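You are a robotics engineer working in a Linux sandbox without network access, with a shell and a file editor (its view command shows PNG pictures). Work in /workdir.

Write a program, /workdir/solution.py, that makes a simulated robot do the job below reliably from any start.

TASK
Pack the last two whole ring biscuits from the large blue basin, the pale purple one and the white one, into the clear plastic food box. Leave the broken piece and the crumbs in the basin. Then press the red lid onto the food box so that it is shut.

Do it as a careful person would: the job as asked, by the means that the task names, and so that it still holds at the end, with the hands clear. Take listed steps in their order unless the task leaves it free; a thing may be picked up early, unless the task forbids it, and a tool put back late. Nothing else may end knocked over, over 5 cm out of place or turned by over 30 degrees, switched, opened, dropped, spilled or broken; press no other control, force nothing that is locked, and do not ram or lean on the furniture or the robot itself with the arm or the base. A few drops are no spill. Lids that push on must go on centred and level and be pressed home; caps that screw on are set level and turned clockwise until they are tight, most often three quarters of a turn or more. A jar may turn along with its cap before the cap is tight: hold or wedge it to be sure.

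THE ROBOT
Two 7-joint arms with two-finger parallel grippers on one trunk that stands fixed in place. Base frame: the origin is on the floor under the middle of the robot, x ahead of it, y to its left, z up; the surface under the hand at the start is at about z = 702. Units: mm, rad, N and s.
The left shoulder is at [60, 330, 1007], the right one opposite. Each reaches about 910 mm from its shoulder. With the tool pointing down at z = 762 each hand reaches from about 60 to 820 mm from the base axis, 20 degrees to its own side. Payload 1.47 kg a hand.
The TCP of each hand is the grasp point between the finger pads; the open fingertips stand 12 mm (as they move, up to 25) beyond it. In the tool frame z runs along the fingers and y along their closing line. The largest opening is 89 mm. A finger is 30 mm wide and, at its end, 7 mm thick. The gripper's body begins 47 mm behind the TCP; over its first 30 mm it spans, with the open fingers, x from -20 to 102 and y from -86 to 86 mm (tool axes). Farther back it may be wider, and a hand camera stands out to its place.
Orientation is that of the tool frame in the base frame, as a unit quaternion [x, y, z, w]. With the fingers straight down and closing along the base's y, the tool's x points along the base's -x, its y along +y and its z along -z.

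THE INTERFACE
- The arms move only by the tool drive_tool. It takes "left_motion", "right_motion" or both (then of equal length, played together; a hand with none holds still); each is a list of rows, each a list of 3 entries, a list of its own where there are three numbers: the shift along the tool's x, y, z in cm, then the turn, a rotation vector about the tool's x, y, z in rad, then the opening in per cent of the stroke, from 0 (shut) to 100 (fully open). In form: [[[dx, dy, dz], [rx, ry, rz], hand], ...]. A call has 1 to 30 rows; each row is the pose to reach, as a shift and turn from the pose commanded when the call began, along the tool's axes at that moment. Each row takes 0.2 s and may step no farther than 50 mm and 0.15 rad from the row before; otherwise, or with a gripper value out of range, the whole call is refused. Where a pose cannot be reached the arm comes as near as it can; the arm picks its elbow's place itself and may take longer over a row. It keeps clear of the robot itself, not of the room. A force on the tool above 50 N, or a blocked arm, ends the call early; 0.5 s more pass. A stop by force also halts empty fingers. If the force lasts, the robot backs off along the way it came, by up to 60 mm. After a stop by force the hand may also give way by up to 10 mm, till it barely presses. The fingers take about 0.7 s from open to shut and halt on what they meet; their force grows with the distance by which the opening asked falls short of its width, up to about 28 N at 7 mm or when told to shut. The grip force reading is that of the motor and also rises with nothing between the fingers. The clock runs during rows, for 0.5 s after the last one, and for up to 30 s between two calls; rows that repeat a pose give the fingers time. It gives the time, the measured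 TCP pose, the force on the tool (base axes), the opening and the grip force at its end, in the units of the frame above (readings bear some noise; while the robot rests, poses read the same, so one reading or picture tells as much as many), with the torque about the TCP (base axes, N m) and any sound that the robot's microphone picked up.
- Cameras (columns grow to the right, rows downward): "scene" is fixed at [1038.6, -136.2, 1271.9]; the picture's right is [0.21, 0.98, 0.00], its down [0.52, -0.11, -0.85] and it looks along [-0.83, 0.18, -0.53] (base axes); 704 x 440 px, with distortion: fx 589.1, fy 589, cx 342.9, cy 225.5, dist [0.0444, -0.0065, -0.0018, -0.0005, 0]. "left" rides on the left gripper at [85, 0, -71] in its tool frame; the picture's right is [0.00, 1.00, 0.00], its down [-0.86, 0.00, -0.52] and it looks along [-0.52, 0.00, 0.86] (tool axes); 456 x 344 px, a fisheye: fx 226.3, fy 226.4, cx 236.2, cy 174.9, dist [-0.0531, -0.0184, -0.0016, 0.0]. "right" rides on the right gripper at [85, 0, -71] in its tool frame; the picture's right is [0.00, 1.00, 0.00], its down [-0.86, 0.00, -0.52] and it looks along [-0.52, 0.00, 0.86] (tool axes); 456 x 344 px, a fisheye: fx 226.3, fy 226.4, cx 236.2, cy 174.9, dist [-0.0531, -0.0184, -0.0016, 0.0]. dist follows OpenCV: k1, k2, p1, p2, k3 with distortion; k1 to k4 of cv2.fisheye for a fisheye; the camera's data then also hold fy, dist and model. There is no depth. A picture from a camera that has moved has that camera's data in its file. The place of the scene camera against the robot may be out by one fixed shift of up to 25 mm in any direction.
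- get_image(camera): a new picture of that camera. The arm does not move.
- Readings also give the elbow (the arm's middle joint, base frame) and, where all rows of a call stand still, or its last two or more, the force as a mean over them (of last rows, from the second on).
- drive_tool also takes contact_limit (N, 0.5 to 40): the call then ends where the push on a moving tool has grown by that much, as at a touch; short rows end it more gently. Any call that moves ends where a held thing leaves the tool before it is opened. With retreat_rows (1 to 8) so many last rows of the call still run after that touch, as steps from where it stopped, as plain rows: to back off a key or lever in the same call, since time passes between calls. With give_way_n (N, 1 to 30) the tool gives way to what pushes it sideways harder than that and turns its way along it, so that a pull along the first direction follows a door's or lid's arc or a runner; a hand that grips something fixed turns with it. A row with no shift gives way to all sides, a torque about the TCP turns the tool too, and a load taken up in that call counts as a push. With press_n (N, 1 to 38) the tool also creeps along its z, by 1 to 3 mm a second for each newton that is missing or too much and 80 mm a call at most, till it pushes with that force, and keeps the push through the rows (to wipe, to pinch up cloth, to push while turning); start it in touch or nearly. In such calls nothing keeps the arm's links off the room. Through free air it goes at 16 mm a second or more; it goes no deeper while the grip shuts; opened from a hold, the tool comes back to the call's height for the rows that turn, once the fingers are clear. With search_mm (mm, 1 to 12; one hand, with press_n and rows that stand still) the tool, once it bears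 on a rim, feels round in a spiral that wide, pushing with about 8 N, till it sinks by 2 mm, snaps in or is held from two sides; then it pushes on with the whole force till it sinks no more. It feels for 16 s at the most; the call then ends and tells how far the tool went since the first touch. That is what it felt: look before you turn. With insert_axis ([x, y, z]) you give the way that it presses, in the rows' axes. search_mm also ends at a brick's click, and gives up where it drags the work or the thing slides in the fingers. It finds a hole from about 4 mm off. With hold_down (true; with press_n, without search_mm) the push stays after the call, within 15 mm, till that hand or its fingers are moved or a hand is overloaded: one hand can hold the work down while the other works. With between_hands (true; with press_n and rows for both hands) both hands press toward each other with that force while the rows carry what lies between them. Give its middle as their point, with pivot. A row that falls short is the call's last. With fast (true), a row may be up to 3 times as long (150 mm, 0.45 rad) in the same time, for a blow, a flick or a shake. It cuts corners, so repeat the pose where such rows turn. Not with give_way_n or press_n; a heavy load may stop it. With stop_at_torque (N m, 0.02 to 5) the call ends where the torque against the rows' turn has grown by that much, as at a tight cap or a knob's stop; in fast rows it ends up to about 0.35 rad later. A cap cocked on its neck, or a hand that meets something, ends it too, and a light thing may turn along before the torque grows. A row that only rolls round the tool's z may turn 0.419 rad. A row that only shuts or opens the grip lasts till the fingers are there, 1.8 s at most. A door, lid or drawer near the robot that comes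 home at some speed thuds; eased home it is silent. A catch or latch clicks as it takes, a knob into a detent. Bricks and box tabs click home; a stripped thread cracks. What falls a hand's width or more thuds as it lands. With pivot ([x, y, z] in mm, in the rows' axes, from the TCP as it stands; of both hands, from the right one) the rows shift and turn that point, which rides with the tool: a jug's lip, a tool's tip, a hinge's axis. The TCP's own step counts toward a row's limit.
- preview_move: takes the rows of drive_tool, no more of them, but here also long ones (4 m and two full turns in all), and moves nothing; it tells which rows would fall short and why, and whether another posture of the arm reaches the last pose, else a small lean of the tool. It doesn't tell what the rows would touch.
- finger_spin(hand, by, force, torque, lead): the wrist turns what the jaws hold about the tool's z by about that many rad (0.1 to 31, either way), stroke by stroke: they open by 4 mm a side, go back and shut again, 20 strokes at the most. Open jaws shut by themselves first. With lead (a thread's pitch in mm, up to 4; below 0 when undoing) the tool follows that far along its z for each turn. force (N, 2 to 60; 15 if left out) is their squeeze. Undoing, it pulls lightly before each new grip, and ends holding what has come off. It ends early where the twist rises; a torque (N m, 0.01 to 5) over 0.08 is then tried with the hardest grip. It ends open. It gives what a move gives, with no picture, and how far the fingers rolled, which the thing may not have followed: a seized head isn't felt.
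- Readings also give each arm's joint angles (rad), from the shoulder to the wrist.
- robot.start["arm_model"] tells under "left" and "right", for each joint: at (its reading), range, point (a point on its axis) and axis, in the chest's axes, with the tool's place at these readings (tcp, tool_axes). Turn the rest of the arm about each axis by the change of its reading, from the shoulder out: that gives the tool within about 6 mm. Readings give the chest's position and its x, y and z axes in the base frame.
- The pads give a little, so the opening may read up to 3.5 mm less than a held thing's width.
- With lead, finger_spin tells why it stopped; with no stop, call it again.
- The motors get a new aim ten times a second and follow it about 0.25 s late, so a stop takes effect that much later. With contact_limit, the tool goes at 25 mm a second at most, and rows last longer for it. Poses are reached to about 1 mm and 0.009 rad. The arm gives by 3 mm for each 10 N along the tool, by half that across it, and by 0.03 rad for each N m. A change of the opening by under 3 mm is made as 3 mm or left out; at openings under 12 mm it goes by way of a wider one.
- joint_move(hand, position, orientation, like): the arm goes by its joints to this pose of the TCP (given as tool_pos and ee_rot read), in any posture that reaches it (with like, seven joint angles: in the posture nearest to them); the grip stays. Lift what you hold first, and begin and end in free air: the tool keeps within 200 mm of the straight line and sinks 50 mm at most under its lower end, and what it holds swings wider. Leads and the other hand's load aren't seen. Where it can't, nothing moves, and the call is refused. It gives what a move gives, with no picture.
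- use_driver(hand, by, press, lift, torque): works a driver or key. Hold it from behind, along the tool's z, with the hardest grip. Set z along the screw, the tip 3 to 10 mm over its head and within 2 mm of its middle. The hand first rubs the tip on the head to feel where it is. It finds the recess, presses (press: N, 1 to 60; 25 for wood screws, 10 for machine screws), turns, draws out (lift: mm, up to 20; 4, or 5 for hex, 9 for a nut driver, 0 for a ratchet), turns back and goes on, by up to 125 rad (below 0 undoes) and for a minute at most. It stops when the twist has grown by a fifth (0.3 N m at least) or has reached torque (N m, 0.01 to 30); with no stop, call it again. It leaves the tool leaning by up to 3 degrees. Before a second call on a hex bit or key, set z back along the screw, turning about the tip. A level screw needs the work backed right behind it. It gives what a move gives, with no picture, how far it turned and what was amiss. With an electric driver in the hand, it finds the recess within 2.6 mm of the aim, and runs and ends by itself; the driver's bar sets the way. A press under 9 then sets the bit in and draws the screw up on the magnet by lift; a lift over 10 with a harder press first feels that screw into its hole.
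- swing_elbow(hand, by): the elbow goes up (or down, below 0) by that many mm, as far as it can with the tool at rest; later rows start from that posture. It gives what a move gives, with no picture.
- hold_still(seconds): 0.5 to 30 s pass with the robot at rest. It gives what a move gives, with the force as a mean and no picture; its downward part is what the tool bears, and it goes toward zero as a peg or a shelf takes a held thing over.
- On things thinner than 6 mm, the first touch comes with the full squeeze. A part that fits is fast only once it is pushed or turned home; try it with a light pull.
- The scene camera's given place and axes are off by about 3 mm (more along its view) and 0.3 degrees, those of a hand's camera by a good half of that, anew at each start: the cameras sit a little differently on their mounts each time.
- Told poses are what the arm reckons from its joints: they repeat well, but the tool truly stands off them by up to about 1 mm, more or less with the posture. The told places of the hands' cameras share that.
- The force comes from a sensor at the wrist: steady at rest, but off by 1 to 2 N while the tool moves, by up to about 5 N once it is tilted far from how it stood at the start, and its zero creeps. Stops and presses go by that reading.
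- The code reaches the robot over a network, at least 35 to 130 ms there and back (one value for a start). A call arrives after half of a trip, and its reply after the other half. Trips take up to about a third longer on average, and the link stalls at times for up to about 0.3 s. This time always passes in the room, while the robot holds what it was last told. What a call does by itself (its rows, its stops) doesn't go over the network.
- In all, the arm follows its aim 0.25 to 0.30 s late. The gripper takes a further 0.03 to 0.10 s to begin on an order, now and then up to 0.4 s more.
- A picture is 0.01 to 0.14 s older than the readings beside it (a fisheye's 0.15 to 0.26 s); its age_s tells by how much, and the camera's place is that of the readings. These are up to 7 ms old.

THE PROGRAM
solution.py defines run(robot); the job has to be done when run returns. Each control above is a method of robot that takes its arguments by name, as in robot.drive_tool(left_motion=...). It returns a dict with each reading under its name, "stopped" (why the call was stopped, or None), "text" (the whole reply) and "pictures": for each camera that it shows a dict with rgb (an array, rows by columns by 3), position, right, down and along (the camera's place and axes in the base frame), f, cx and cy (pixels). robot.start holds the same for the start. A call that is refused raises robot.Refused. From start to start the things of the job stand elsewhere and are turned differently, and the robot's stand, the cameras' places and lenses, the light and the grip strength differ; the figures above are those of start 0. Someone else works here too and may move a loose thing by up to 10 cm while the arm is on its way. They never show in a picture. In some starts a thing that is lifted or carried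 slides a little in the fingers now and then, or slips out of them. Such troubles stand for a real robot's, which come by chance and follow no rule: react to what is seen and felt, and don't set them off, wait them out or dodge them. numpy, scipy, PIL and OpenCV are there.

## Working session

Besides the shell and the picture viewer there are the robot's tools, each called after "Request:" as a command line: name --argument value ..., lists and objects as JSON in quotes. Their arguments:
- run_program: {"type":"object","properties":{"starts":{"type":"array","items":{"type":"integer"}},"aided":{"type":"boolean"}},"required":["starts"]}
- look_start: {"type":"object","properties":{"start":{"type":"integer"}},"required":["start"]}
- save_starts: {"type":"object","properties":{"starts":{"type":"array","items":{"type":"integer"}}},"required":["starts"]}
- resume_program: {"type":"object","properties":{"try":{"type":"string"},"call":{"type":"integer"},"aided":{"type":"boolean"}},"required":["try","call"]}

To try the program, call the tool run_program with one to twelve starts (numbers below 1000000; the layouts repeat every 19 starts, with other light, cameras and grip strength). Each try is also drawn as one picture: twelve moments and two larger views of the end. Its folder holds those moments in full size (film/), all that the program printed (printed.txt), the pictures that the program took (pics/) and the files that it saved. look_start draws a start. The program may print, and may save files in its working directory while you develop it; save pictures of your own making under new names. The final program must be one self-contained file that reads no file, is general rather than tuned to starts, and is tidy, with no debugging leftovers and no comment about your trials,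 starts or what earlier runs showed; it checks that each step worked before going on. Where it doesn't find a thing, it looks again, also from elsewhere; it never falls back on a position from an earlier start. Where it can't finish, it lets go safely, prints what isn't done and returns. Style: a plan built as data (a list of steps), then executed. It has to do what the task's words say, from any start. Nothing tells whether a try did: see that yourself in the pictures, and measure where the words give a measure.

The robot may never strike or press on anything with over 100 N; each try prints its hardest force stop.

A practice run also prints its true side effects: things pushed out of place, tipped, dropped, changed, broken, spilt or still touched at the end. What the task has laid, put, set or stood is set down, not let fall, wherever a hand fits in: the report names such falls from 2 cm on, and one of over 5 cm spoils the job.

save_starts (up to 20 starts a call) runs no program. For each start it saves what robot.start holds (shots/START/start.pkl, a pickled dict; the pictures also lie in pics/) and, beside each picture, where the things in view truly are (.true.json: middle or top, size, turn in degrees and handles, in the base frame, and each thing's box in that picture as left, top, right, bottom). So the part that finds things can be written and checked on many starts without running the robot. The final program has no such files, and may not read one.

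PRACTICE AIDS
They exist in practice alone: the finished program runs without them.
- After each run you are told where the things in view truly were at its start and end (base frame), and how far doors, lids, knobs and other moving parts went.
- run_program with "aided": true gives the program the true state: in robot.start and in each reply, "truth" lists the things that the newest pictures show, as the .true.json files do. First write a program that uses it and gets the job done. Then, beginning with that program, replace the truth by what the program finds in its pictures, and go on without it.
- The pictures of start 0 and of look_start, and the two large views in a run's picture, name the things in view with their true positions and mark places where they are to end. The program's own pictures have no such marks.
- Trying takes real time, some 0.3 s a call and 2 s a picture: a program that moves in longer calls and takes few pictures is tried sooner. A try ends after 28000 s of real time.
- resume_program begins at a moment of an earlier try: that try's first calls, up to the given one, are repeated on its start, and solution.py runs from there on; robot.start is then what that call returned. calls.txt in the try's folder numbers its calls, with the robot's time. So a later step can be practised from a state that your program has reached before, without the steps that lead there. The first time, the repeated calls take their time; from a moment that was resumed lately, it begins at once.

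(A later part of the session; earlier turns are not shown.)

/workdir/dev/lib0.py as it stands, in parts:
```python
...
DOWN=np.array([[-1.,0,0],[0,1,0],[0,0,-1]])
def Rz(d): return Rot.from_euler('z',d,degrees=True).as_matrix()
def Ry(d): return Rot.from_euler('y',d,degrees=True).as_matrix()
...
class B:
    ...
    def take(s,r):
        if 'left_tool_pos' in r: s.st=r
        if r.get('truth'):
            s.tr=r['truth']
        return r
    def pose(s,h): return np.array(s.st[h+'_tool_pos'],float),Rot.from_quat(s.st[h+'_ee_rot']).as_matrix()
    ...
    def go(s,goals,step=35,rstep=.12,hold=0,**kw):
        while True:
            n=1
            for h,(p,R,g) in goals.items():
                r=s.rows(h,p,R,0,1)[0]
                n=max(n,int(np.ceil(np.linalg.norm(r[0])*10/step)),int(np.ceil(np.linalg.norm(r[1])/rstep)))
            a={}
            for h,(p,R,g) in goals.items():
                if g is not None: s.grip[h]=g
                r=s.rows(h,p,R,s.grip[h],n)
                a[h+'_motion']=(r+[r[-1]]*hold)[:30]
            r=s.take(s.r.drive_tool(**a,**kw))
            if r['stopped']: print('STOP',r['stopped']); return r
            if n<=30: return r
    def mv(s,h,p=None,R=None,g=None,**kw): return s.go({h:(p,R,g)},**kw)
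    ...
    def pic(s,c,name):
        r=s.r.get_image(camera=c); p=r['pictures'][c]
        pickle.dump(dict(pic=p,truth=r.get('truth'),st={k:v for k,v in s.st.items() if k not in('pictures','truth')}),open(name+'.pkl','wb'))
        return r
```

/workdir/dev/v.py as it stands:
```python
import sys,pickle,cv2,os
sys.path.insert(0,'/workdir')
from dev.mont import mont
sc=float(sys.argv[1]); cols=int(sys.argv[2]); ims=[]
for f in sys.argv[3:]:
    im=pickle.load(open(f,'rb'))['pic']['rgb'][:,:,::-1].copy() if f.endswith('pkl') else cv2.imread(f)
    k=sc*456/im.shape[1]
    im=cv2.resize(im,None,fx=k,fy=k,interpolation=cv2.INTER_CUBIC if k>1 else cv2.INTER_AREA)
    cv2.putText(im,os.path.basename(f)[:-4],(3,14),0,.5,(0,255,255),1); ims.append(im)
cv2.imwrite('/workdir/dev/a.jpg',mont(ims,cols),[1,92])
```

Request:
run_program --starts '[7]' --aided true

```text
start 7: the program ran to its end; ended at 178 s after 115 calls; force stops 0; side effects: none; picture: runs/006_start7/film.png
truly, at the start (base frame, mm): ring biscuit middle [595.0, 210.0, 712.0], turned -90.0 degrees; food box middle [484.0, 23.0, 732.0], turned -8.0 degrees; ring biscuit middle [535.0, 200.0, 711.0], turned -90.0 degrees; large serving basin middle [550.0, 210.0, 743.0], turned -90.0 degrees; icing crumb middle [486.0, 259.0, 708.0], turned -92.0 degrees; lid middle [550.0, -180.0, 720.0], turned -90.0 degrees; icing crumb middle [502.0, 260.0, 708.0], turned -93.0 degrees; broken biscuit middle [498.0, 242.0, 709.0], turned -92.0 degrees; icing crumb middle [495.0, 215.0, 707.0], turned -92.0 degrees
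truly, at the end (base frame, mm): ring biscuit middle [595.0, 210.0, 712.0], turned -90.0 degrees; food box middle [484.0, 23.0, 732.0], turned -8.0 degrees; ring biscuit middle [535.0, 200.0, 711.0], turned -90.0 degrees; lid middle [580.0, -187.0, 720.0], turned -92.0 degrees; large serving basin middle [550.0, 210.0, 743.0], turned -90.0 degrees; icing crumb middle [486.0, 259.0, 708.0], turned -92.0 degrees; icing crumb middle [502.0, 260.0, 708.0], turned -93.0 degrees; broken biscuit middle [498.0, 242.0, 709.0], turned -92.0 degrees; icing crumb middle [495.0, 215.0, 707.0], turned -92.0 degrees
502.3, -184.6, 734.0]
    near [562.0, -186.0, 725.0] -91.0 1 [715.0, 734.0] w 20.4 9.2 [0.2, 0.0, -0.6] [502.2, -185.4, 739.7]
STOP stopped in row 1 (right hand): the held thing left the tool; the commanded pose is now the measured one
    shut [580.0, -188.0, 720.0] -92.0 0 [712.0, 729.0] w 0.0 17.9 [0.1, -0.1, -0.5] [502.3, -185.4, 739.7]
    lift [580.0, -188.0, 720.0] -92.0 0 [712.0, 729.0] w 0.0 17.7 [0.1, -0.3, -0.4] [502.2, -185.5, 790.0]
    wait [580.0, -188.0, 720.0] -92.0 0 [712.0, 729.0] w 0.0 18.3 [0.3, 0.2, -0.5] [502.2, -185.2, 789.8]
    down [580.0, -188.0, 720.0] -92.0 0 [712.0, 729.0] w 0.0 17.8 [0.2, 0.0, -0.3] [502.0, -185.7, 740.7]
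tilt 0 9
     [580.0, -188.0, 720.0] -92.0 0 [712.0, 729.0] w 26.9 0.0 [0.2, -0.2, -0.1] [502.8, -184.8, 790.5]
STOP stopped in row 16 (right hand): the force on the tool changed by as much as was asked; the commanded pose now lies on the row's line, as far along as the tool got
    touch [580.0, -188.0, 720.0] -92.0 0 [712.0, 729.0] w 26.9 0.0 [0.2, 0.0, 0.8] [535.3, -185.7, 750.4]
    near [580.0, -188.0, 720.0] -92.0 0 [712.0, 729.0] w 16.0 0.0 [0.1, 0.2, 0.1] [537.3, -186.1, 750.4]
    shut [580.0, -188.0, 720.0] -92.0 0 [712.0, 729.0] w 12.0 8.6 [0.0, -0.1, -0.1] [537.3, -186.2, 750.4]
    lift [580.0, -189.0, 771.0] -92.0 0 [762.0, 779.0] w 12.0 8.4 [0.2, 0.2, -0.5] [537.1, -186.5, 801.0]
    wait [580.0, -189.0, 771.0] -92.0 0 [762.0, 779.0] w 12.0 8.7 [0.2, 0.0, -0.7] [537.0, -186.4, 800.7]
    down [580.0, -187.0, 722.0] -92.0 0 [713.0, 731.0] w 12.0 8.3 [0.1, 0.2, -0.7] [537.6, -185.3, 751.1]
tilt 25 9
     [580.0, -187.0, 720.0] -92.0 0 [712.0, 729.0] w 26.3 0.1 [0.1, 0.1, -0.6] [536.5, -186.5, 800.1]
STOP stopped in row 15 (right hand): the force on the tool changed by as much as was asked; the commanded pose now lies on the row's line, as far along as the tool got
    touch [580.0, -187.0, 720.0] -92.0 0 [712.0, 729.0] w 26.9 0.0 [0.1, 0.2, 0.5] [525.2, -185.5, 741.3]
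    near [579.0, -187.0, 720.0] -92.0 0 [712.0, 729.0] w 15.7 0.0 [0.1, 0.0, -0.3] [526.9, -185.5, 744.7]
    shut [579.0, -187.0, 723.0] -92.0 5 [710.0, 736.0] w 13.7 10.4 [-0.3, 0.0, -0.4] [526.7, -185.7, 744.2]
    lift [579.0, -187.0, 773.0] -92.0 5 [760.0, 786.0] w 13.7 10.9 [0.1, 0.0, -0.8] [526.5, -184.8, 794.2]
    wait [579.0, -187.0, 773.0] -92.0 5 [760.0, 786.0] w 13.7 10.6 [0.1, -0.2, -0.8] [526.6, -185.0, 794.1]
    down [579.0, -188.0, 724.0] -92.0 5 [712.0, 737.0] w 13.7 9.9 [0.0, 0.1, -0.6] [527.2, -185.8, 745.3]
```

```bash
cd /workdir/runs/006_start7; grep -v STOP printed.txt | cut -c1-80 | head -26
```

```text
tilt 25 0
     [550.0, -180.0, 720.0] -90.0 0 [712.0, 729.0] w 26.3 0.0 [0.0, -0.1, -0.4] 
    touch [550.0, -180.0, 720.0] -90.0 0 [712.0, 729.0] w 26.9 0.2 [-0.3, 0.0, 0
    near [550.0, -180.0, 720.0] -90.0 0 [712.0, 729.0] w 16.0 0.0 [-0.1, -0.2, -
    shut [549.0, -180.0, 723.0] -90.0 5 [710.0, 735.0] w 13.7 21.7 [-0.3, 0.0, -
    lift [550.0, -179.0, 773.0] -90.0 5 [760.0, 786.0] w 13.7 22.0 [-0.2, -0.2, 
    wait [550.0, -179.0, 773.0] -90.0 5 [760.0, 786.0] w 13.7 21.5 [0.1, -0.1, -
    down [549.0, -180.0, 724.0] -90.0 5 [711.0, 737.0] w 13.7 21.9 [0.2, 0.0, -0
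tilt 15 0
     [549.0, -180.0, 720.0] -90.0 0 [712.0, 729.0] w 26.9 0.1 [-0.3, 0.1, -0.8] 
    touch [549.0, -180.0, 720.0] -90.0 0 [712.0, 729.0] w 26.9 0.0 [0.0, -0.4, 0
    near [549.0, -180.0, 720.0] -90.0 0 [712.0, 729.0] w 15.1 0.1 [0.3, -0.3, -0
    shut [548.0, -180.0, 721.0] -90.0 0 [712.0, 729.0] w 12.9 22.3 [0.4, 0.1, -0
    lift [548.0, -180.0, 770.0] -90.0 1 [761.0, 779.0] w 12.9 21.9 [0.4, -0.1, -
    wait [548.0, -180.0, 770.0] -90.0 1 [761.0, 780.0] w 12.9 21.4 [0.3, -0.1, -
    down [548.0, -180.0, 722.0] -90.0 1 [712.0, 731.0] w 12.9 22.3 [0.4, -0.1, -
tilt 35 0
     [548.0, -180.0, 720.0] -90.0 0 [712.0, 729.0] w 26.9 0.1 [-0.3, -0.3, -0.6]
    touch [548.0, -180.0, 720.0] -90.0 0 [712.0, 729.0] w 26.9 0.9 [0.0, 0.2, 0.
    near [547.0, -181.0, 721.0] -90.0 2 [711.0, 732.0] w 16.0 0.1 [0.0, 0.0, -0.
    shut [547.0, -181.0, 730.0] -90.0 16 [708.0, 752.0] w 13.7 21.3 [-0.1, 0.0, 
    lift [549.0, -184.0, 720.0] -89.0 0 [712.0, 729.0] w 0.0 17.7 [0.2, -0.1, -0
    wait [549.0, -184.0, 720.0] -89.0 0 [712.0, 729.0] w 0.0 18.3 [0.5, -0.3, -0
    down [548.0, -186.0, 728.0] -91.0 21 [703.0, 753.0] w 0.0 18.1 [0.1, -0.1, 0
tilt 50 0
     [562.0, -186.0, 720.0] -91.0 0 [712.0, 729.0] w 26.9 0.0 [0.2, -0.3, -0.3] 
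```

```bash
cd /workdir; cat >> dev/lib0.py <<'E'
up=np.array([0,0,1.])
def tr(b,name,tag='',h='right',cam=None):
    r=b.r.get_image(camera=cam or h)
    T=[t for t in r['truth'] if t['name']==name]
    for t in T: print('  ',tag,name,t['centre'],t['yaw'],t['tilt'],t['foot_top_z'])
    return T
def sh(b,h,tag=''):
    t=b.st; ex={k:v for k,v in t.items() if not k.startswith(('left','right','chest')) and k not in('text','truth','pictures','time_s','stopped')}
    print(tag,t[h+'_tool_pos'],'F',t[h+'_contact_force'],'T',t[h+'_wrist_torque'],'w',t[h+'_width'],t[h+'_grip_force'],ex or '')
def grasp_lid(b,t,th=15,gg=0):
    c=np.array(t['centre']); Y=Rz(t['yaw']+90)
    R=Y@Ry(-th)@Rz(-90)@DOWN; w=27
    tip=c+Y@np.array([-32,0,0]); tip[2]=725.2
    p=tip-R[:,1]*w/2-R[:,2]*25
    b.mv('right',p+100*up,R,30); b.mv('right',p+8*up,R,30,hold=1)
    b.mv('right',p-4*up,R,30,step=.7,contact_limit=2)
    p1=b.pose('right')[0]+up*.5+R[:,1]*(w-14)/2-Y[:,0]*4
    rows=b.rows('right',p1,R,0,3)
    for r,g in zip(rows,(26,22,17.5)): r[2]=g
    b.take(b.r.drive_tool(right_motion=rows))
    b.mv('right',None,None,gg,hold=2); sh(b,'right','shut')
    return R
E
sed -i "s/print('STOP',r\['stopped'\])/print('STOP',r['stopped'][:70])/" dev/lib0.py
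cat dev/lib0.py > solution.py; cat >> solution.py <<'E'
def run(robot):
    b=B(robot)
    box=tr(b,'food box')[0]; bc=np.array(box['centre']); by=(box['yaw']+90)%180-90
    for k,t in enumerate(tr(b,'ring biscuit',h='left')):
        x,y,_=t['centre']
        b.mv('left',[x,y,830],DOWN,55); b.pic('left',f'r{k}a')
        b.mv('left',[x,y,765],DOWN,55,hold=1); b.pic('left',f'r{k}b')
        b.mv('left',[x,y,725],DOWN,55,step=1.5,contact_limit=2); sh(b,'left','floor')
        b.mv('left',[x,y,b.pose('left')[0][2]+2.5],DOWN,45)
        for w in (34,33,32,31,30):
            b.mv('left',None,None,w/.888,hold=1); sh(b,'left',w)
            if b.st['left_grip_force']>2.5: break
            b.mv('left',None,None,45,hold=1)
        b.mv('left',[x,y,830],DOWN,step=15); sh(b,'left','up'); b.pic('left',f'r{k}c')
        R=Rz(by+90)@DOWN; p=bc+Rz(by)@[28*(2*k-1),0,0]
        b.mv('left',[p[0],p[1],830],R,step=20); sh(b,'left','over'); b.pic('left',f'r{k}d')
        b.mv('left',[p[0],p[1],745],R,step=5,contact_limit=3)
        b.mv('left',[p[0],p[1],722],R,step=1,contact_limit=2); sh(b,'left','down'); tr(b,'ring biscuit',h='left')
        b.mv('left',None,None,47,hold=1)
        b.mv('left',[p[0],p[1],830],R,step=15); b.pic('left',f'r{k}e'); tr(b,'ring biscuit',h='left')
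    b.mv('left',[430,330,980],DOWN)
    t=tr(b,'lid')[0]
    R=grasp_lid(b,t); p=b.pose('right')[0]
    b.mv('right',p+80*up,R,step=8); t=tr(b,'lid')[0]; b.pic('right','l0')
    p=b.pose('right')[0]; d=(by-t['yaw'])%180-180; Y=Rz(d)
    off=Y@(p-t['centre']); R=Y@R
    q=bc+off; q[2]=p[2]
    b.mv('right',q,R,step=15,rstep=.08); b.mv('right',q,R);tr(b,'lid');tr(b,'food box',cam='scene'); b.pic('right','l1'); b.pic('scene','l1s')
    b.mv('right',q-25*up,R,step=1,contact_limit=3); sh(b,'right'); tr(b,'lid')
    b.mv('right',q-54*up,R,step=1,contact_limit=3); sh(b,'right'); tr(b,'lid'); b.pic('scene','l2s')
    b.mv('right',None,None,25,hold=2); tr(b,'lid')
    b.mv('right',q+20*up,R); tr(b,'lid');tr(b,'food box',cam='scene'); b.pic('scene','l3s')
    R=Rz(d-90)@DOWN
    b.mv('right',[bc[0],bc[1],815],R,0)
    b.mv('right',[bc[0],bc[1],780],R,0,step=1.2,contact_limit=2); sh(b,'right','touch')
    for f in (4,8,14,20,28,36):
        b.take(robot.drive_tool(right_motion=[[[0,0,0],[0,0,0],0]]*10,press_n=f)); sh(b,'right',f); tr(b,'lid')
    print(b.st['text'][:300])
    b.mv('right',[bc[0],bc[1],880],R,0); tr(b,'lid'); b.pic('scene','l4s'); b.pic('right','l4')
E
```

```text
(no output)
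```

Request:
run_program --starts '[7]' --aided true

```text
start 7: the program ran to its end; ended at 131 s after 96 calls; force stops 0; side effects: none; picture: runs/007_start7/film.png
truly, at the start (base frame, mm): ring biscuit middle [595.0, 210.0, 712.0], turned -90.0 degrees; food box middle [484.0, 23.0, 732.0], turned -8.0 degrees; ring biscuit middle [535.0, 200.0, 711.0], turned -90.0 degrees; large serving basin middle [550.0, 210.0, 743.0], turned -90.0 degrees; icing crumb middle [486.0, 259.0, 708.0], turned -92.0 degrees; lid middle [550.0, -180.0, 720.0], turned -90.0 degrees; icing crumb middle [502.0, 260.0, 708.0], turned -93.0 degrees; broken biscuit middle [498.0, 242.0, 709.0], turned -92.0 degrees; icing crumb middle [495.0, 215.0, 707.0], turned -92.0 degrees
truly, at the end (base frame, mm): ring biscuit middle [459.0, 29.0, 713.0], turned 3.0 degrees; food box middle [485.0, 25.0, 732.0], turned -8.0 degrees; ring biscuit middle [535.0, 200.0, 711.0], turned -90.0 degrees; lid middle [485.0, 25.0, 763.0], turned 172.0 degrees; large serving basin middle [550.0, 210.0, 743.0], turned -90.0 degrees; icing crumb middle [495.0, 215.0, 707.0], turned -92.0 degrees; broken biscuit middle [498.0, 242.0, 709.0], turned -92.0 degrees; icing crumb middle [486.0, 259.0, 708.0], turned -92.0 degrees; icing crumb middle [502.0, 260.0, 708.0], turned -93.0 degrees; taped biscuit carton middle [856.0, 211.0, 822.0], turned -88.0 degrees
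, 800.0] -90.0 0 [790.0, 809.0]
    lid [484.0, 23.0, 801.0] 172.0 1 [791.0, 810.0]
    food box [482.0, 23.0, 732.0] -8.0 0 [702.0, 763.0]
STOP stopped in row 26 (right hand): the force on the tool changed by as mu
 [491.5, 72.1, 805.1] F [0.2, -0.7, -0.7] T [0.11, 0.02, -0.01] w 12.9 22.2 {'stopped in row 26 (right hand)': "the force on the tool changed by as much as was asked; the commanded pose now lies on the row's line, as far along as the tool got"}
    lid [484.0, 24.0, 780.0] 172.0 4 [767.0, 793.0]
STOP stopped in row 9 (right hand): the force on the tool changed by as muc
 [491.9, 71.9, 799.9] F [0.1, -0.7, 0.6] T [0.04, -0.02, -0.02] w 12.9 21.7 {'stopped in row 9 (right hand)': "the force on the tool changed by as much as was asked; the commanded pose now lies on the row's line, as far along as the tool got"}
    lid [484.0, 24.0, 774.0] 172.0 4 [761.0, 788.0]
    lid [484.0, 24.0, 767.0] 172.0 4 [752.0, 781.0]
    lid [484.0, 24.0, 767.0] 172.0 4 [752.0, 781.0]
    food box [483.0, 23.0, 732.0] -8.0 0 [702.0, 763.0]
STOP stopped in row 19 (right hand): the force on the tool changed by as mu
touch [484.3, 22.9, 796.6] F [0.5, -0.1, 0.8] T [0.01, 0.07, 0.0] w 0.0 18.7 {'stopped in row 19 (right hand)': "the force on the tool changed by as much as was asked; the commanded pose now lies on the row's line, as far along as the tool got"}
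4 [484.8, 23.1, 796.3] F [-0.3, -0.5, 3.9] T [-0.02, 0.18, 0.02] w 0.0 16.0 
    lid [484.0, 24.0, 766.0] 172.0 4 [752.0, 781.0]
8 [485.0, 23.7, 795.9] F [-1.5, -1.7, 8.5] T [0.0, 0.21, 0.04] w 0.0 15.7 
    lid [485.0, 24.0, 766.0] 172.0 4 [751.0, 781.0]
14 [485.5, 24.0, 795.6] F [-2.8, -2.8, 13.9] T [-0.01, 0.33, 0.04] w 0.0 16.1 
    lid [485.0, 24.0, 766.0] 172.0 4 [751.0, 781.0]
20 [485.9, 24.1, 795.4] F [-3.8, -2.9, 19.2] T [-0.04, 0.41, 0.05] w 0.0 16.4 
    lid [485.0, 25.0, 766.0] 172.0 4 [751.0, 781.0]
28 [486.8, 24.7, 795.2] F [-5.1, -4.8, 27.6] T [-0.02, 0.61, 0.07] w 0.0 15.9 
    lid [486.0, 25.0, 766.0] 172.0 4 [751.0, 781.0]
36 [487.8, 25.3, 795.0] F [-7.2, -5.3, 36.1] T [-0.04, 0.76, 0.08] w 0.0 15.9 
    lid [487.0, 26.0, 766.0] 172.0 4 [751.0, 781.0]
time_s: 129.4
left_tool_pos: [429.9, 329.8, 981.1]
left_ee_rot: [0.002, 1.0, 0.002, 0.001]
left_contact_force: [0.4, 0.1, 0.6]
left_mean force: [0.41, -0.03, 0.7]
left_wrist_torque: [-0.01, 0.06, -0.01]
left_width: 42.8
left_grip_force: 0.1
left_joint angles: [1.501, -1.063, -1.059, 2.265, -0.869, 1
    lid [485.0, 25.0, 763.0] 172.0 0 [754.0, 771.0]
```

```bash
cd /workdir/runs/007_start7; cat printed.txt | cut -c1-200 | head -60;  python3 ../../dev/v.py 1 4 r0*.pkl r1[bde].pkl l*.pkl
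```

```text
    food box [484.0, 23.0, 732.0] -8.0 0 [702.0, 763.0]
    ring biscuit [595.0, 210.0, 712.0] -90.0 0 [705.0, 719.0]
    ring biscuit [535.0, 200.0, 711.0] -90.0 0 [705.0, 718.0]
STOP stopped in row 27 (left hand): the force on the tool changed by as muc
floor [595.4, 210.3, 728.1] F [0.3, 0.3, 0.4] T [-0.01, 0.04, 0.0] w 48.7 0.0 {'stopped in row 27 (left hand)': "the force on the tool changed by as much as was asked; the commanded pose now lies on t
34 [595.2, 210.4, 730.2] F [0.1, 0.0, 0.2] T [0.01, 0.02, 0.0] w 33.9 0.1 
33 [595.2, 210.4, 730.2] F [0.2, -0.1, 0.4] T [0.01, 0.03, -0.01] w 33.9 1.6 
32 [595.2, 210.4, 730.2] F [0.2, -0.2, 0.2] T [0.03, 0.03, 0.0] w 33.9 4.2 
up [594.3, 209.9, 830.4] F [-0.1, -0.1, -0.3] T [0.01, 0.0, -0.01] w 33.9 3.3 
over [456.9, 26.6, 829.4] F [0.1, 0.0, 0.1] T [0.0, 0.03, -0.01] w 33.3 2.8 
STOP stopped in row 17 (left hand): the force on the tool changed by as muc
down [456.7, 27.3, 730.9] F [0.2, 0.1, 0.2] T [-0.01, 0.03, -0.01] w 33.3 3.1 {'stopped in row 17 (left hand)': "the force on the tool changed by as much as was asked; the commanded pose now lies on t
    ring biscuit [457.0, 27.0, 713.0] 2.0 0 [706.0, 721.0]
    ring biscuit [535.0, 200.0, 711.0] -90.0 0 [705.0, 718.0]
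    ring biscuit [454.0, 27.0, 713.0] 3.0 0 [706.0, 720.0]
    ring biscuit [535.0, 200.0, 711.0] -90.0 0 [705.0, 718.0]
STOP stopped in row 20 (left hand): the force on the tool changed by as muc
floor [534.6, 199.6, 738.0] F [0.2, 0.3, 0.5] T [-0.01, 0.03, 0.01] w 48.7 0.0 {'stopped in row 20 (left hand)': "the force on the tool changed by as much as was asked; the commanded pose now lies on 
34 [535.4, 200.3, 740.3] F [0.2, -0.1, 0.3] T [0.02, 0.03, 0.0] w 33.9 0.0 
33 [535.4, 200.3, 740.3] F [0.2, -0.1, 0.5] T [0.02, 0.04, -0.01] w 32.8 0.1 
32 [535.4, 200.4, 740.3] F [0.2, -0.2, 0.5] T [0.03, 0.03, 0.0] w 31.9 0.0 
31 [535.4, 200.3, 740.3] F [0.5, -0.1, 0.4] T [0.01, 0.07, -0.01] w 30.8 0.0 
30 [535.4, 200.4, 740.3] F [0.2, 0.0, 0.5] T [0.01, 0.03, 0.0] w 30.0 0.3 
up [535.2, 199.7, 831.0] F [0.3, -0.2, 0.4] T [0.03, 0.04, 0.0] w 40.0 0.1 
over [511.3, 19.8, 829.3] F [0.6, 0.1, 0.2] T [-0.01, 0.08, 0.0] w 40.0 0.0 
STOP stopped in row 12 (left hand): the force on the tool changed by as muc
down [511.5, 18.3, 736.4] F [-0.1, 0.3, 1.1] T [-0.01, 0.02, 0.0] w 39.5 0.1 {'stopped in row 12 (left hand)': "the force on the tool changed by as much as was asked; the commanded pose now lies on th
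    ring biscuit [454.0, 27.0, 713.0] 3.0 0 [706.0, 721.0]
    ring biscuit [535.0, 200.0, 711.0] -90.0 0 [705.0, 718.0]
    ring biscuit [456.0, 27.0, 713.0] 3.0 0 [706.0, 720.0]
    ring biscuit [535.0, 200.0, 711.0] -90.0 0 [705.0, 718.0]
    lid [550.0, -180.0, 720.0] -90.0 0 [712.0, 729.0]
STOP stopped in row 16 (right hand): the force on the tool changed by as mu
shut [500.8, -179.8, 747.8] F [0.5, 0.0, -0.2] T [-0.02, 0.05, 0.02] w 12.9 22.6 
    lid [550.0, -181.0, 800.0] -90.0 0 [790.0, 809.0]
    lid [484.0, 23.0, 801.0] 172.0 1 [791.0, 810.0]
    food box [482.0, 23.0, 732.0] -8.0 0 [702.0, 763.0]
STOP stopped in row 26 (right hand): the force on the tool changed by as mu
 [491.5, 72.1, 805.1] F [0.2, -0.7, -0.7] T [0.11, 0.02, -0.01] w 12.9 22.2 {'stopped in row 26 (right hand)': "the force on the tool changed by as much as was asked; the commanded pose now lies on th
    lid [484.0, 24.0, 780.0] 172.0 4 [767.0, 793.0]
STOP stopped in row 9 (right hand): the force on the tool changed by as muc
 [491.9, 71.9, 799.9] F [0.1, -0.7, 0.6] T [0.04, -0.02, -0.02] w 12.9 21.7 {'stopped in row 9 (right hand)': "the force on the tool changed by as much as was asked; the commanded pose now lies on the
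    lid [484.0, 24.0, 774.0] 172.0 4 [761.0, 788.0]
    lid [484.0, 24.0, 767.0] 172.0 4 [752.0, 781.0]
    lid [484.0, 24.0, 767.0] 172.0 4 [752.0, 781.0]
    food box [483.0, 23.0, 732.0] -8.0 0 [702.0, 763.0]
STOP stopped in row 19 (right hand): the force on the tool changed by as mu
touch [484.3, 22.9, 796.6] F [0.5, -0.1, 0.8] T [0.01, 0.07, 0.0] w 0.0 18.7 {'stopped in row 19 (right hand)': "the force on the tool changed by as much as was asked; the commanded pose now lies on t
4 [484.8, 23.1, 796.3] F [-0.3, -0.5, 3.9] T [-0.02, 0.18, 0.02] w 0.0 16.0 
    lid [484.0, 24.0, 766.0] 172.0 4 [752.0, 781.0]
8 [485.0, 23.7, 795.9] F [-1.5, -1.7, 8.5] T [0.0, 0.21, 0.04] w 0.0 15.7 
    lid [485.0, 24.0, 766.0] 172.0 4 [751.0, 781.0]
14 [485.5, 24.0, 795.6] F [-2.8, -2.8, 13.9] T [-0.01, 0.33, 0.04] w 0.0 16.1 
    lid [485.0, 24.0, 766.0] 172.0 4 [751.0, 781.0]
20 [485.9, 24.1, 795.4] F [-3.8, -2.9, 19.2] T [-0.04, 0.41, 0.05] w 0.0 16.4 
    lid [485.0, 25.0, 766.0] 172.0 4 [751.0, 781.0]
28 [486.8, 24.7, 795.2] F [-5.1, -4.8, 27.6] T [-0.02, 0.61, 0.07] w 0.0 15.9 
    lid [486.0, 25.0, 766.0] 172.0 4 [751.0, 781.0]
36 [487.8, 25.3, 795.0] F [-7.2, -5.3, 36.1] T [-0.04, 0.76, 0.08] w 0.0 15.9 
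    lid [487.0, 26.0, 766.0] 172.0 4 [751.0, 781.0]
```

View /workdir/dev/a.jpg

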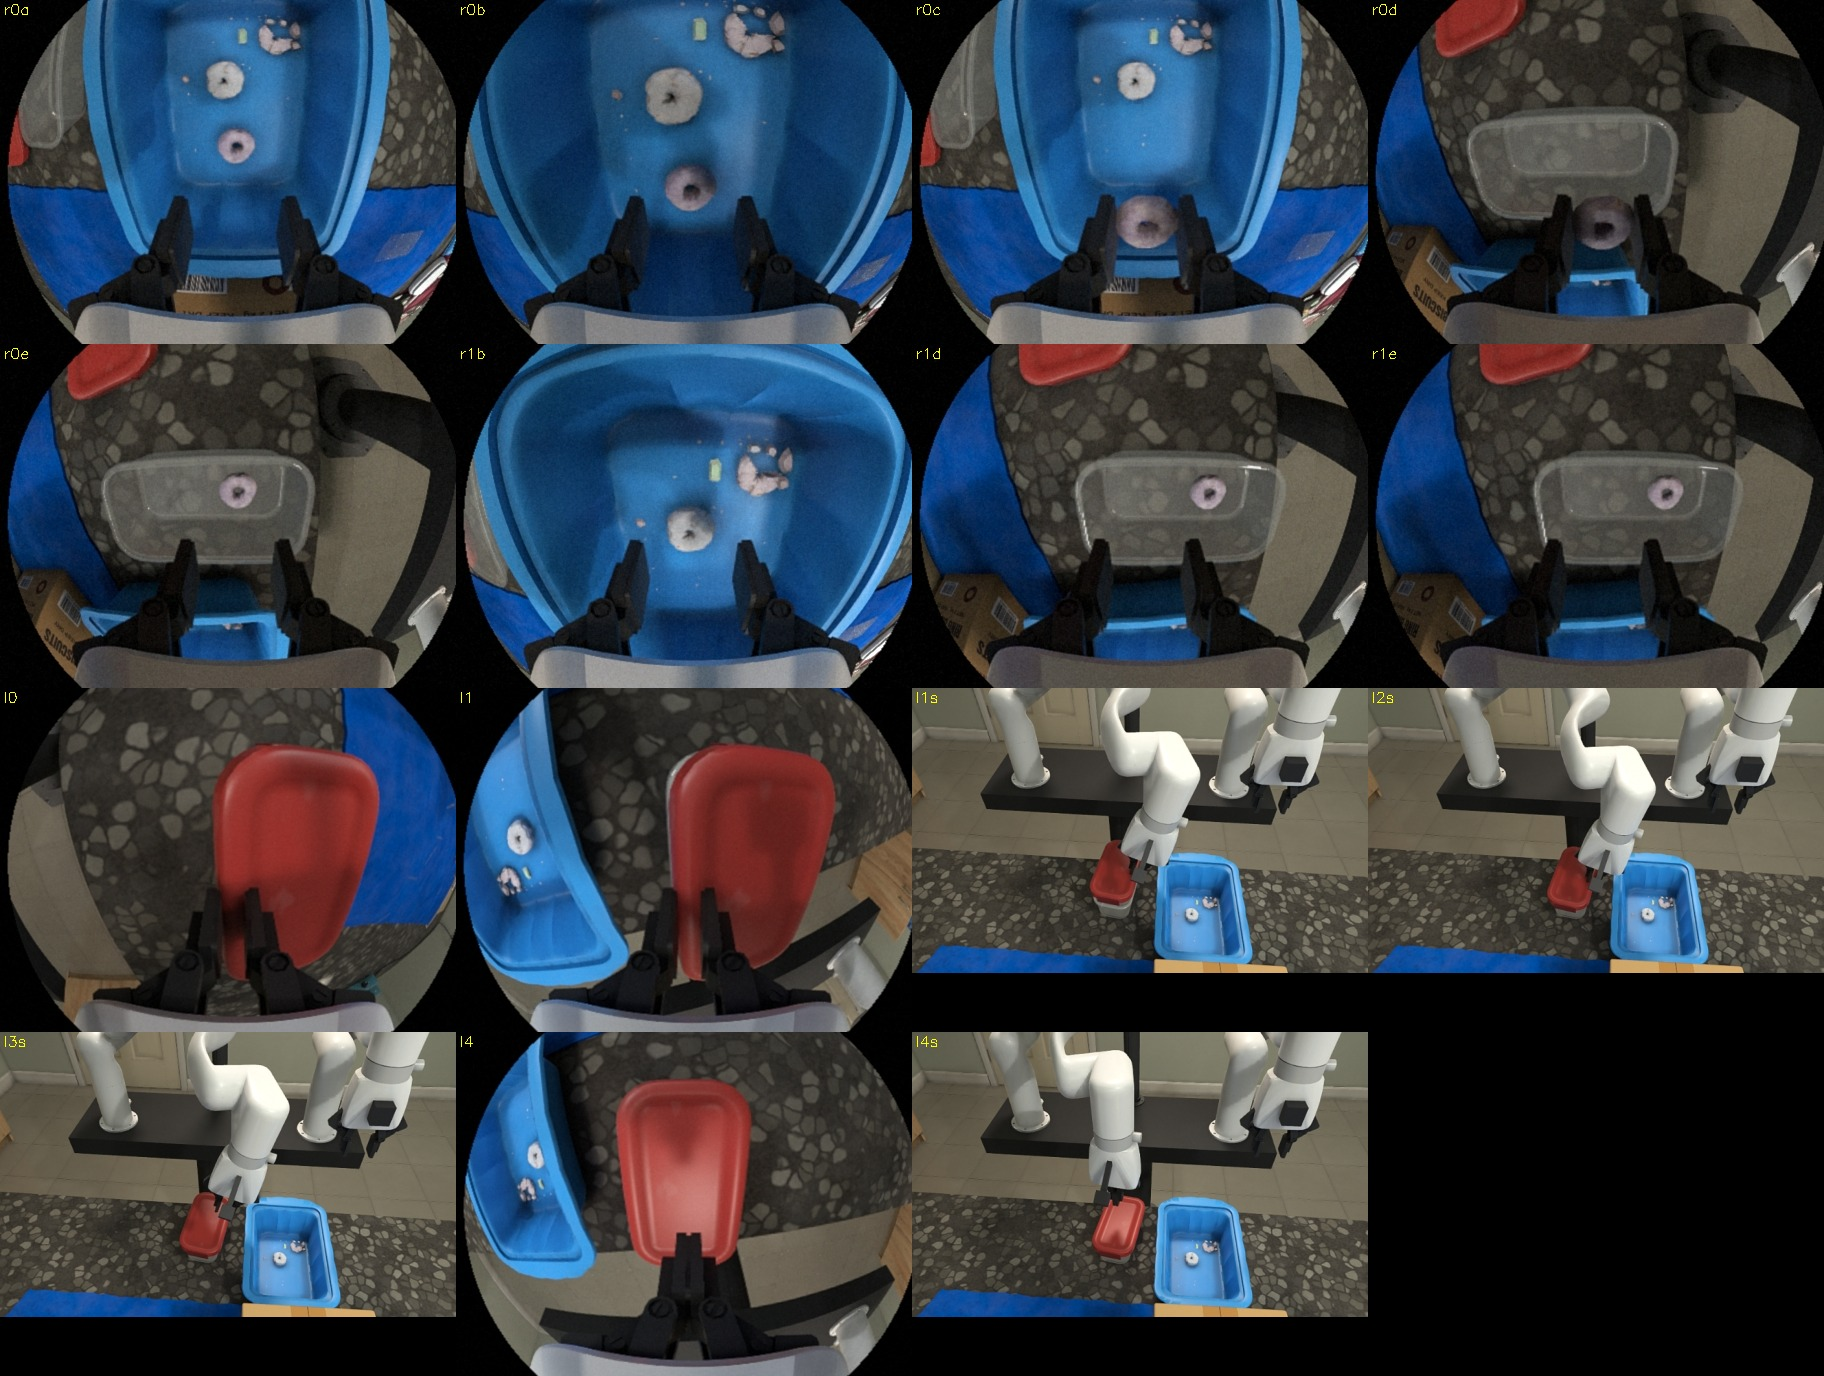

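```bash
cd /workdir; sed -i "s/if not k.startswith(('left','right','chest'))/if not k.startswith(('left','right','chest','stopped'))/" dev/lib0.py
cat dev/lib0.py > solution.py; cat >> solution.py <<'E'
def run(robot):
    b=B(robot)
    box=tr(b,'food box')[0]; bc=np.array(box['centre']); by=(box['yaw']+90)%180-90
    b.mv('left',[430,330,980],DOWN)
    t=tr(b,'lid')[0]
    R=grasp_lid(b,t); p=b.pose('right')[0]
    b.mv('right',p+80*up,R,step=8); t=tr(b,'lid')[0]; b.pic('right','l0')
    p=b.pose('right')[0]; d=(by-t['yaw'])%180-180; Y=Rz(d)
    off=Y@(p-t['centre']); R=Y@R
    q=bc+off; q[2]=p[2]
    b.mv('right',q,R,step=15,rstep=.08); b.mv('right',q-12*up,R);tr(b,'lid')
    for dz in (20,26,30,34,38,42,46):
        r=b.mv('right',q-dz*up,R,step=1,contact_limit=3); sh(b,'right'); tr(b,'lid')
        if r['stopped']: break
    b.mv('right',None,None,25,hold=2); tr(b,'lid')
    b.mv('right',q+20*up,R); tr(b,'lid');tr(b,'food box',cam='scene'); b.pic('scene','l3s')
    R=Rz(d-90)@DOWN
    b.mv('right',[bc[0],bc[1],815],R,0)
    b.mv('right',[bc[0],bc[1],780],R,0,step=1.2,contact_limit=2); sh(b,'right','touch')
    for f in (4,8,14,20,28,36):
        b.take(robot.drive_tool(right_motion=[[[0,0,0],[0,0,0],0]]*10,press_n=f)); sh(b,'right',f); tr(b,'lid')
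    b.mv('right',[bc[0],bc[1],805],R,0); sh(b,'right'); tr(b,'lid')
    b.mv('right',[bc[0],bc[1],780],R,0,step=1.2,contact_limit=2); sh(b,'right','touch')
    b.mv('right',[bc[0],bc[1],880],R,0); sh(b,'right'); tr(b,'lid'); b.pic('scene','l4s'); b.pic('right','l4')
    print([t for t in b.tr] if 0 else [t for t in robot.get_image(camera='scene')['truth'] if t['name'] in('lid','food box')])
E
```

```text
(no output)
```

Request:
run_program --starts '[7]' --aided true

```text
start 7: the program ran to its end; ended at 59 s after 50 calls; force stops 0; side effects: none; picture: runs/008_start7/film.png
truly, at the start (base frame, mm): ring biscuit middle [595.0, 210.0, 712.0], turned -90.0 degrees; food box middle [484.0, 23.0, 732.0], turned -8.0 degrees; ring biscuit middle [535.0, 200.0, 711.0], turned -90.0 degrees; large serving basin middle [550.0, 210.0, 743.0], turned -90.0 degrees; icing crumb middle [486.0, 259.0, 708.0], turned -92.0 degrees; lid middle [550.0, -180.0, 720.0], turned -90.0 degrees; icing crumb middle [502.0, 260.0, 708.0], turned -93.0 degrees; broken biscuit middle [498.0, 242.0, 709.0], turned -92.0 degrees; icing crumb middle [495.0, 215.0, 707.0], turned -92.0 degrees
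truly, at the end (base frame, mm): ring biscuit middle [595.0, 210.0, 712.0], turned -90.0 degrees; food box middle [482.0, 23.0, 732.0], turned -8.0 degrees; ring biscuit middle [535.0, 200.0, 711.0], turned -90.0 degrees; lid middle [482.0, 23.0, 761.0], turned 172.0 degrees; large serving basin middle [550.0, 210.0, 743.0], turned -90.0 degrees; icing crumb middle [495.0, 215.0, 707.0], turned -92.0 degrees; broken biscuit middle [498.0, 242.0, 709.0], turned -92.0 degrees; icing crumb middle [486.0, 259.0, 708.0], turned -92.0 degrees; icing crumb middle [502.0, 260.0, 708.0], turned -93.0 degrees; taped biscuit carton middle [856.0, 211.0, 822.0], turned -88.0 degrees
1] w 12.9 21.7 
    lid [549.0, -180.0, 800.0] -90.0 1 [791.0, 810.0]
    lid [483.0, 23.0, 789.0] 172.0 1 [780.0, 798.0]
 [491.6, 70.7, 807.1] F [0.0, -0.2, -0.4] T [0.05, -0.01, 0.0] w 12.9 22.2 
    lid [483.0, 23.0, 780.0] 172.0 0 [771.0, 789.0]
 [491.5, 70.8, 800.9] F [0.1, -0.4, 0.0] T [0.09, 0.0, -0.01] w 12.9 21.9 
    lid [484.0, 23.0, 774.0] 172.0 1 [765.0, 783.0]
 [491.6, 70.6, 798.2] F [-0.2, 0.4, 0.9] T [0.04, -0.06, 0.02] w 12.9 21.4 
    lid [484.0, 23.0, 772.0] 172.0 1 [762.0, 781.0]
STOP stopped in row 4 (right hand): the force on the tool changed by as muc
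 [491.8, 70.9, 798.1] F [-0.3, -0.4, 0.8] T [0.01, -0.11, -0.01] w 12.9 21.4 
    lid [484.0, 23.0, 772.0] 172.0 1 [762.0, 781.0]
    lid [484.0, 23.0, 763.0] 172.0 0 [754.0, 771.0]
    lid [484.0, 23.0, 763.0] 172.0 0 [754.0, 771.0]
    food box [484.0, 23.0, 732.0] -8.0 0 [702.0, 763.0]
STOP stopped in row 22 (right hand): the force on the tool changed by as mu
touch [484.8, 22.8, 791.7] F [0.1, -0.2, 0.5] T [0.03, 0.02, 0.0] w 0.0 15.9 
4 [485.0, 23.2, 791.5] F [-0.2, -0.3, 3.8] T [0.01, 0.01, 0.0] w 0.0 16.5 
    lid [484.0, 23.0, 762.0] 172.0 0 [754.0, 771.0]
8 [485.4, 23.3, 791.2] F [-0.9, -1.0, 7.3] T [-0.08, 0.07, 0.01] w 0.0 15.9 
    lid [485.0, 24.0, 762.0] 172.0 0 [754.0, 771.0]
14 [485.6, 23.8, 790.1] F [-3.9, -3.3, 14.8] T [-0.06, 0.14, 0.01] w 0.0 15.6 {'heard': 'snap'}
    lid [485.0, 24.0, 761.0] 172.0 0 [753.0, 770.0]
20 [486.3, 24.2, 789.9] F [-5.0, -3.6, 21.3] T [-0.07, 0.18, 0.0] w 0.0 15.9 
    lid [486.0, 24.0, 761.0] 172.0 0 [753.0, 770.0]
28 [487.0, 24.5, 789.9] F [-5.7, -4.6, 27.9] T [-0.13, 0.25, 0.01] w 0.0 15.5 
    lid [486.0, 25.0, 761.0] 172.0 0 [753.0, 770.0]
36 [487.8, 25.4, 790.0] F [-6.7, -5.0, 34.4] T [-0.14, 0.34, 0.01] w 0.0 16.2 
    lid [487.0, 26.0, 761.0] 172.0 0 [753.0, 770.0]
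 [482.7, 22.8, 790.4] F [2.7, 2.0, 8.0] T [0.03, 0.06, -0.03] w 0.0 16.0 
    lid [482.0, 23.0, 761.0] 172.0 0 [753.0, 770.0]
STOP stopped in row 3 (right hand): the force on the tool changed by as muc
touch [482.5, 22.3, 790.6] F [0.4, -0.9, 1.1] T [0.0, 0.15, 0.01] w 0.0 15.8 
 [483.6, 23.4, 880.0] F [-0.3, 0.4, -0.4] T [-0.04, -0.02, 0.0] w 0.0 18.3 
    lid [482.0, 23.0, 761.0] 172.0 0 [753.0, 770.0]
[{'name': 'food box', 'centre': [482.0, 23.0, 732.0], 'size': [162.0, 90.0, 61.0], 'yaw': -8.0, 'tilt': 0, 'foot_top_z': [702.0, 763.0]}, {'name': 'lid', 'centre': [482.0, 23.0, 761.0], 'size': [170.0, 98.0, 17.0], 'yaw': 172.0, 'tilt': 0, 'foot_top_z': [753.0, 770.0]}]
```

```bash
cd /workdir/runs/008_start7; cat printed.txt | cut -c1-150 | head -24
```

```text
    food box [484.0, 23.0, 732.0] -8.0 0 [702.0, 763.0]
    lid [550.0, -180.0, 720.0] -90.0 0 [712.0, 729.0]
STOP stopped in row 16 (right hand): the force on the tool changed by as mu
shut [501.0, -179.5, 747.0] F [0.1, -0.2, 0.1] T [0.05, -0.02, -0.01] w 12.9 21.7 
    lid [549.0, -180.0, 800.0] -90.0 1 [791.0, 810.0]
    lid [483.0, 23.0, 789.0] 172.0 1 [780.0, 798.0]
 [491.6, 70.7, 807.1] F [0.0, -0.2, -0.4] T [0.05, -0.01, 0.0] w 12.9 22.2 
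    lid [483.0, 23.0, 780.0] 172.0 0 [771.0, 789.0]
 [491.5, 70.8, 800.9] F [0.1, -0.4, 0.0] T [0.09, 0.0, -0.01] w 12.9 21.9 
    lid [484.0, 23.0, 774.0] 172.0 1 [765.0, 783.0]
 [491.6, 70.6, 798.2] F [-0.2, 0.4, 0.9] T [0.04, -0.06, 0.02] w 12.9 21.4 
    lid [484.0, 23.0, 772.0] 172.0 1 [762.0, 781.0]
STOP stopped in row 4 (right hand): the force on the tool changed by as muc
 [491.8, 70.9, 798.1] F [-0.3, -0.4, 0.8] T [0.01, -0.11, -0.01] w 12.9 21.4 
    lid [484.0, 23.0, 772.0] 172.0 1 [762.0, 781.0]
    lid [484.0, 23.0, 763.0] 172.0 0 [754.0, 771.0]
    lid [484.0, 23.0, 763.0] 172.0 0 [754.0, 771.0]
    food box [484.0, 23.0, 732.0] -8.0 0 [702.0, 763.0]
STOP stopped in row 22 (right hand): the force on the tool changed by as mu
touch [484.8, 22.8, 791.7] F [0.1, -0.2, 0.5] T [0.03, 0.02, 0.0] w 0.0 15.9 
4 [485.0, 23.2, 791.5] F [-0.2, -0.3, 3.8] T [0.01, 0.01, 0.0] w 0.0 16.5 
    lid [484.0, 23.0, 762.0] 172.0 0 [754.0, 771.0]
8 [485.4, 23.3, 791.2] F [-0.9, -1.0, 7.3] T [-0.08, 0.07, 0.01] w 0.0 15.9 
    lid [485.0, 24.0, 762.0] 172.0 0 [754.0, 771.0]
```

```bash
cd /workdir; cat dev/lib0.py > solution.py; cat >> solution.py <<'E'
def run(robot):
    b=B(robot)
    T={t['name']:t for t in robot.start['truth']}
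    box=T['food box']; bc=np.array(box['centre']); by=(box['yaw']+90)%180-90
    lc=np.array(T['lid']['centre']); sc=np.array(T['large serving basin']['centre'])
    b.go({'left':([sc[0]+10,sc[1],900],DOWN,100),'right':([lc[0]+20,lc[1],830],DOWN,100)},hold=1)
    b.pic('left','basin0'); b.pic('right','lid0')
    b.go({'left':([sc[0]+10,sc[1],830],Ry(14)@DOWN,60),'right':([lc[0],lc[1]-30,800],Rz(-90)@DOWN,100)},hold=1)
    b.pic('left','basin1'); b.pic('right','lid1')
    b.go({'left':([sc[0]+10,sc[1],880],DOWN,100),'right':([lc[0]+60,lc[1]-60,790],Rz(-50)@DOWN,100)},hold=1)
    b.pic('right','lid2')
    b.go({'left':(list(bc[:2]+(Rz(by+90)@[30,0,0])[:2])+[860],Rz(by+90)@DOWN,100),'right':([lc[0],lc[1]-140,790],Rz(-180)@DOWN,100)},hold=1)
    b.pic('left','boxL0'); b.pic('right','lid3')
    b.mv('left',[400,400,980],DOWN)
    # far side grip
    Y=Rz(180); R=Ry(14)@Rz(-90)@DOWN; w=27
    tip=lc+[32,0,0]; tip[2]=725.2
    p=tip+R[:,1]*w/2-R[:,2]*25
    b.mv('right',p+50*up,R,30,hold=1); b.pic('right','lid4'); b.mv('right',p+8*up,R,30,hold=1); b.pic('right','lid5')
    b.mv('right',p-4*up,R,30,step=.7,contact_limit=2)
    p1=b.pose('right')[0]+up*.5-R[:,1]*(w-14)/2+[4,0,0]
    rows=b.rows('right',p1,R,0,3)
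    for r,g in zip(rows,(26,22,17.5)): r[2]=g
    b.take(b.r.drive_tool(right_motion=rows))
    b.mv('right',None,None,0,hold=2); sh(b,'right','shut')
    p=b.pose('right')[0]
    b.mv('right',p+110*up,R,step=15)
    p=b.pose('right')[0]; d=by-90; Y=Rz(d)
    off=Y@(p-lc); R=Y@R
    q=bc+off; q[2]=p[2]
    for k,(u,v,z) in enumerate(((-100,0,0),(-115,-30,15),(170,-20,10),(0,-150,20),(0,0,-30))):
        b.mv('right',q+Y@[u,v,z],R,step=20,rstep=.1,hold=1); b.pic('right',f'held{k}')
    tr(b,'lid')
    b.mv('right',q-58*up,R,step=1,contact_limit=3)
    b.mv('right',None,None,25,hold=2)
    b.mv('right',q+Y@[-43,-30,0],Rz(d-90)@DOWN,hold=1); b.pic('right','on0'); tr(b,'lid')
E
```

```text
(no output)
```

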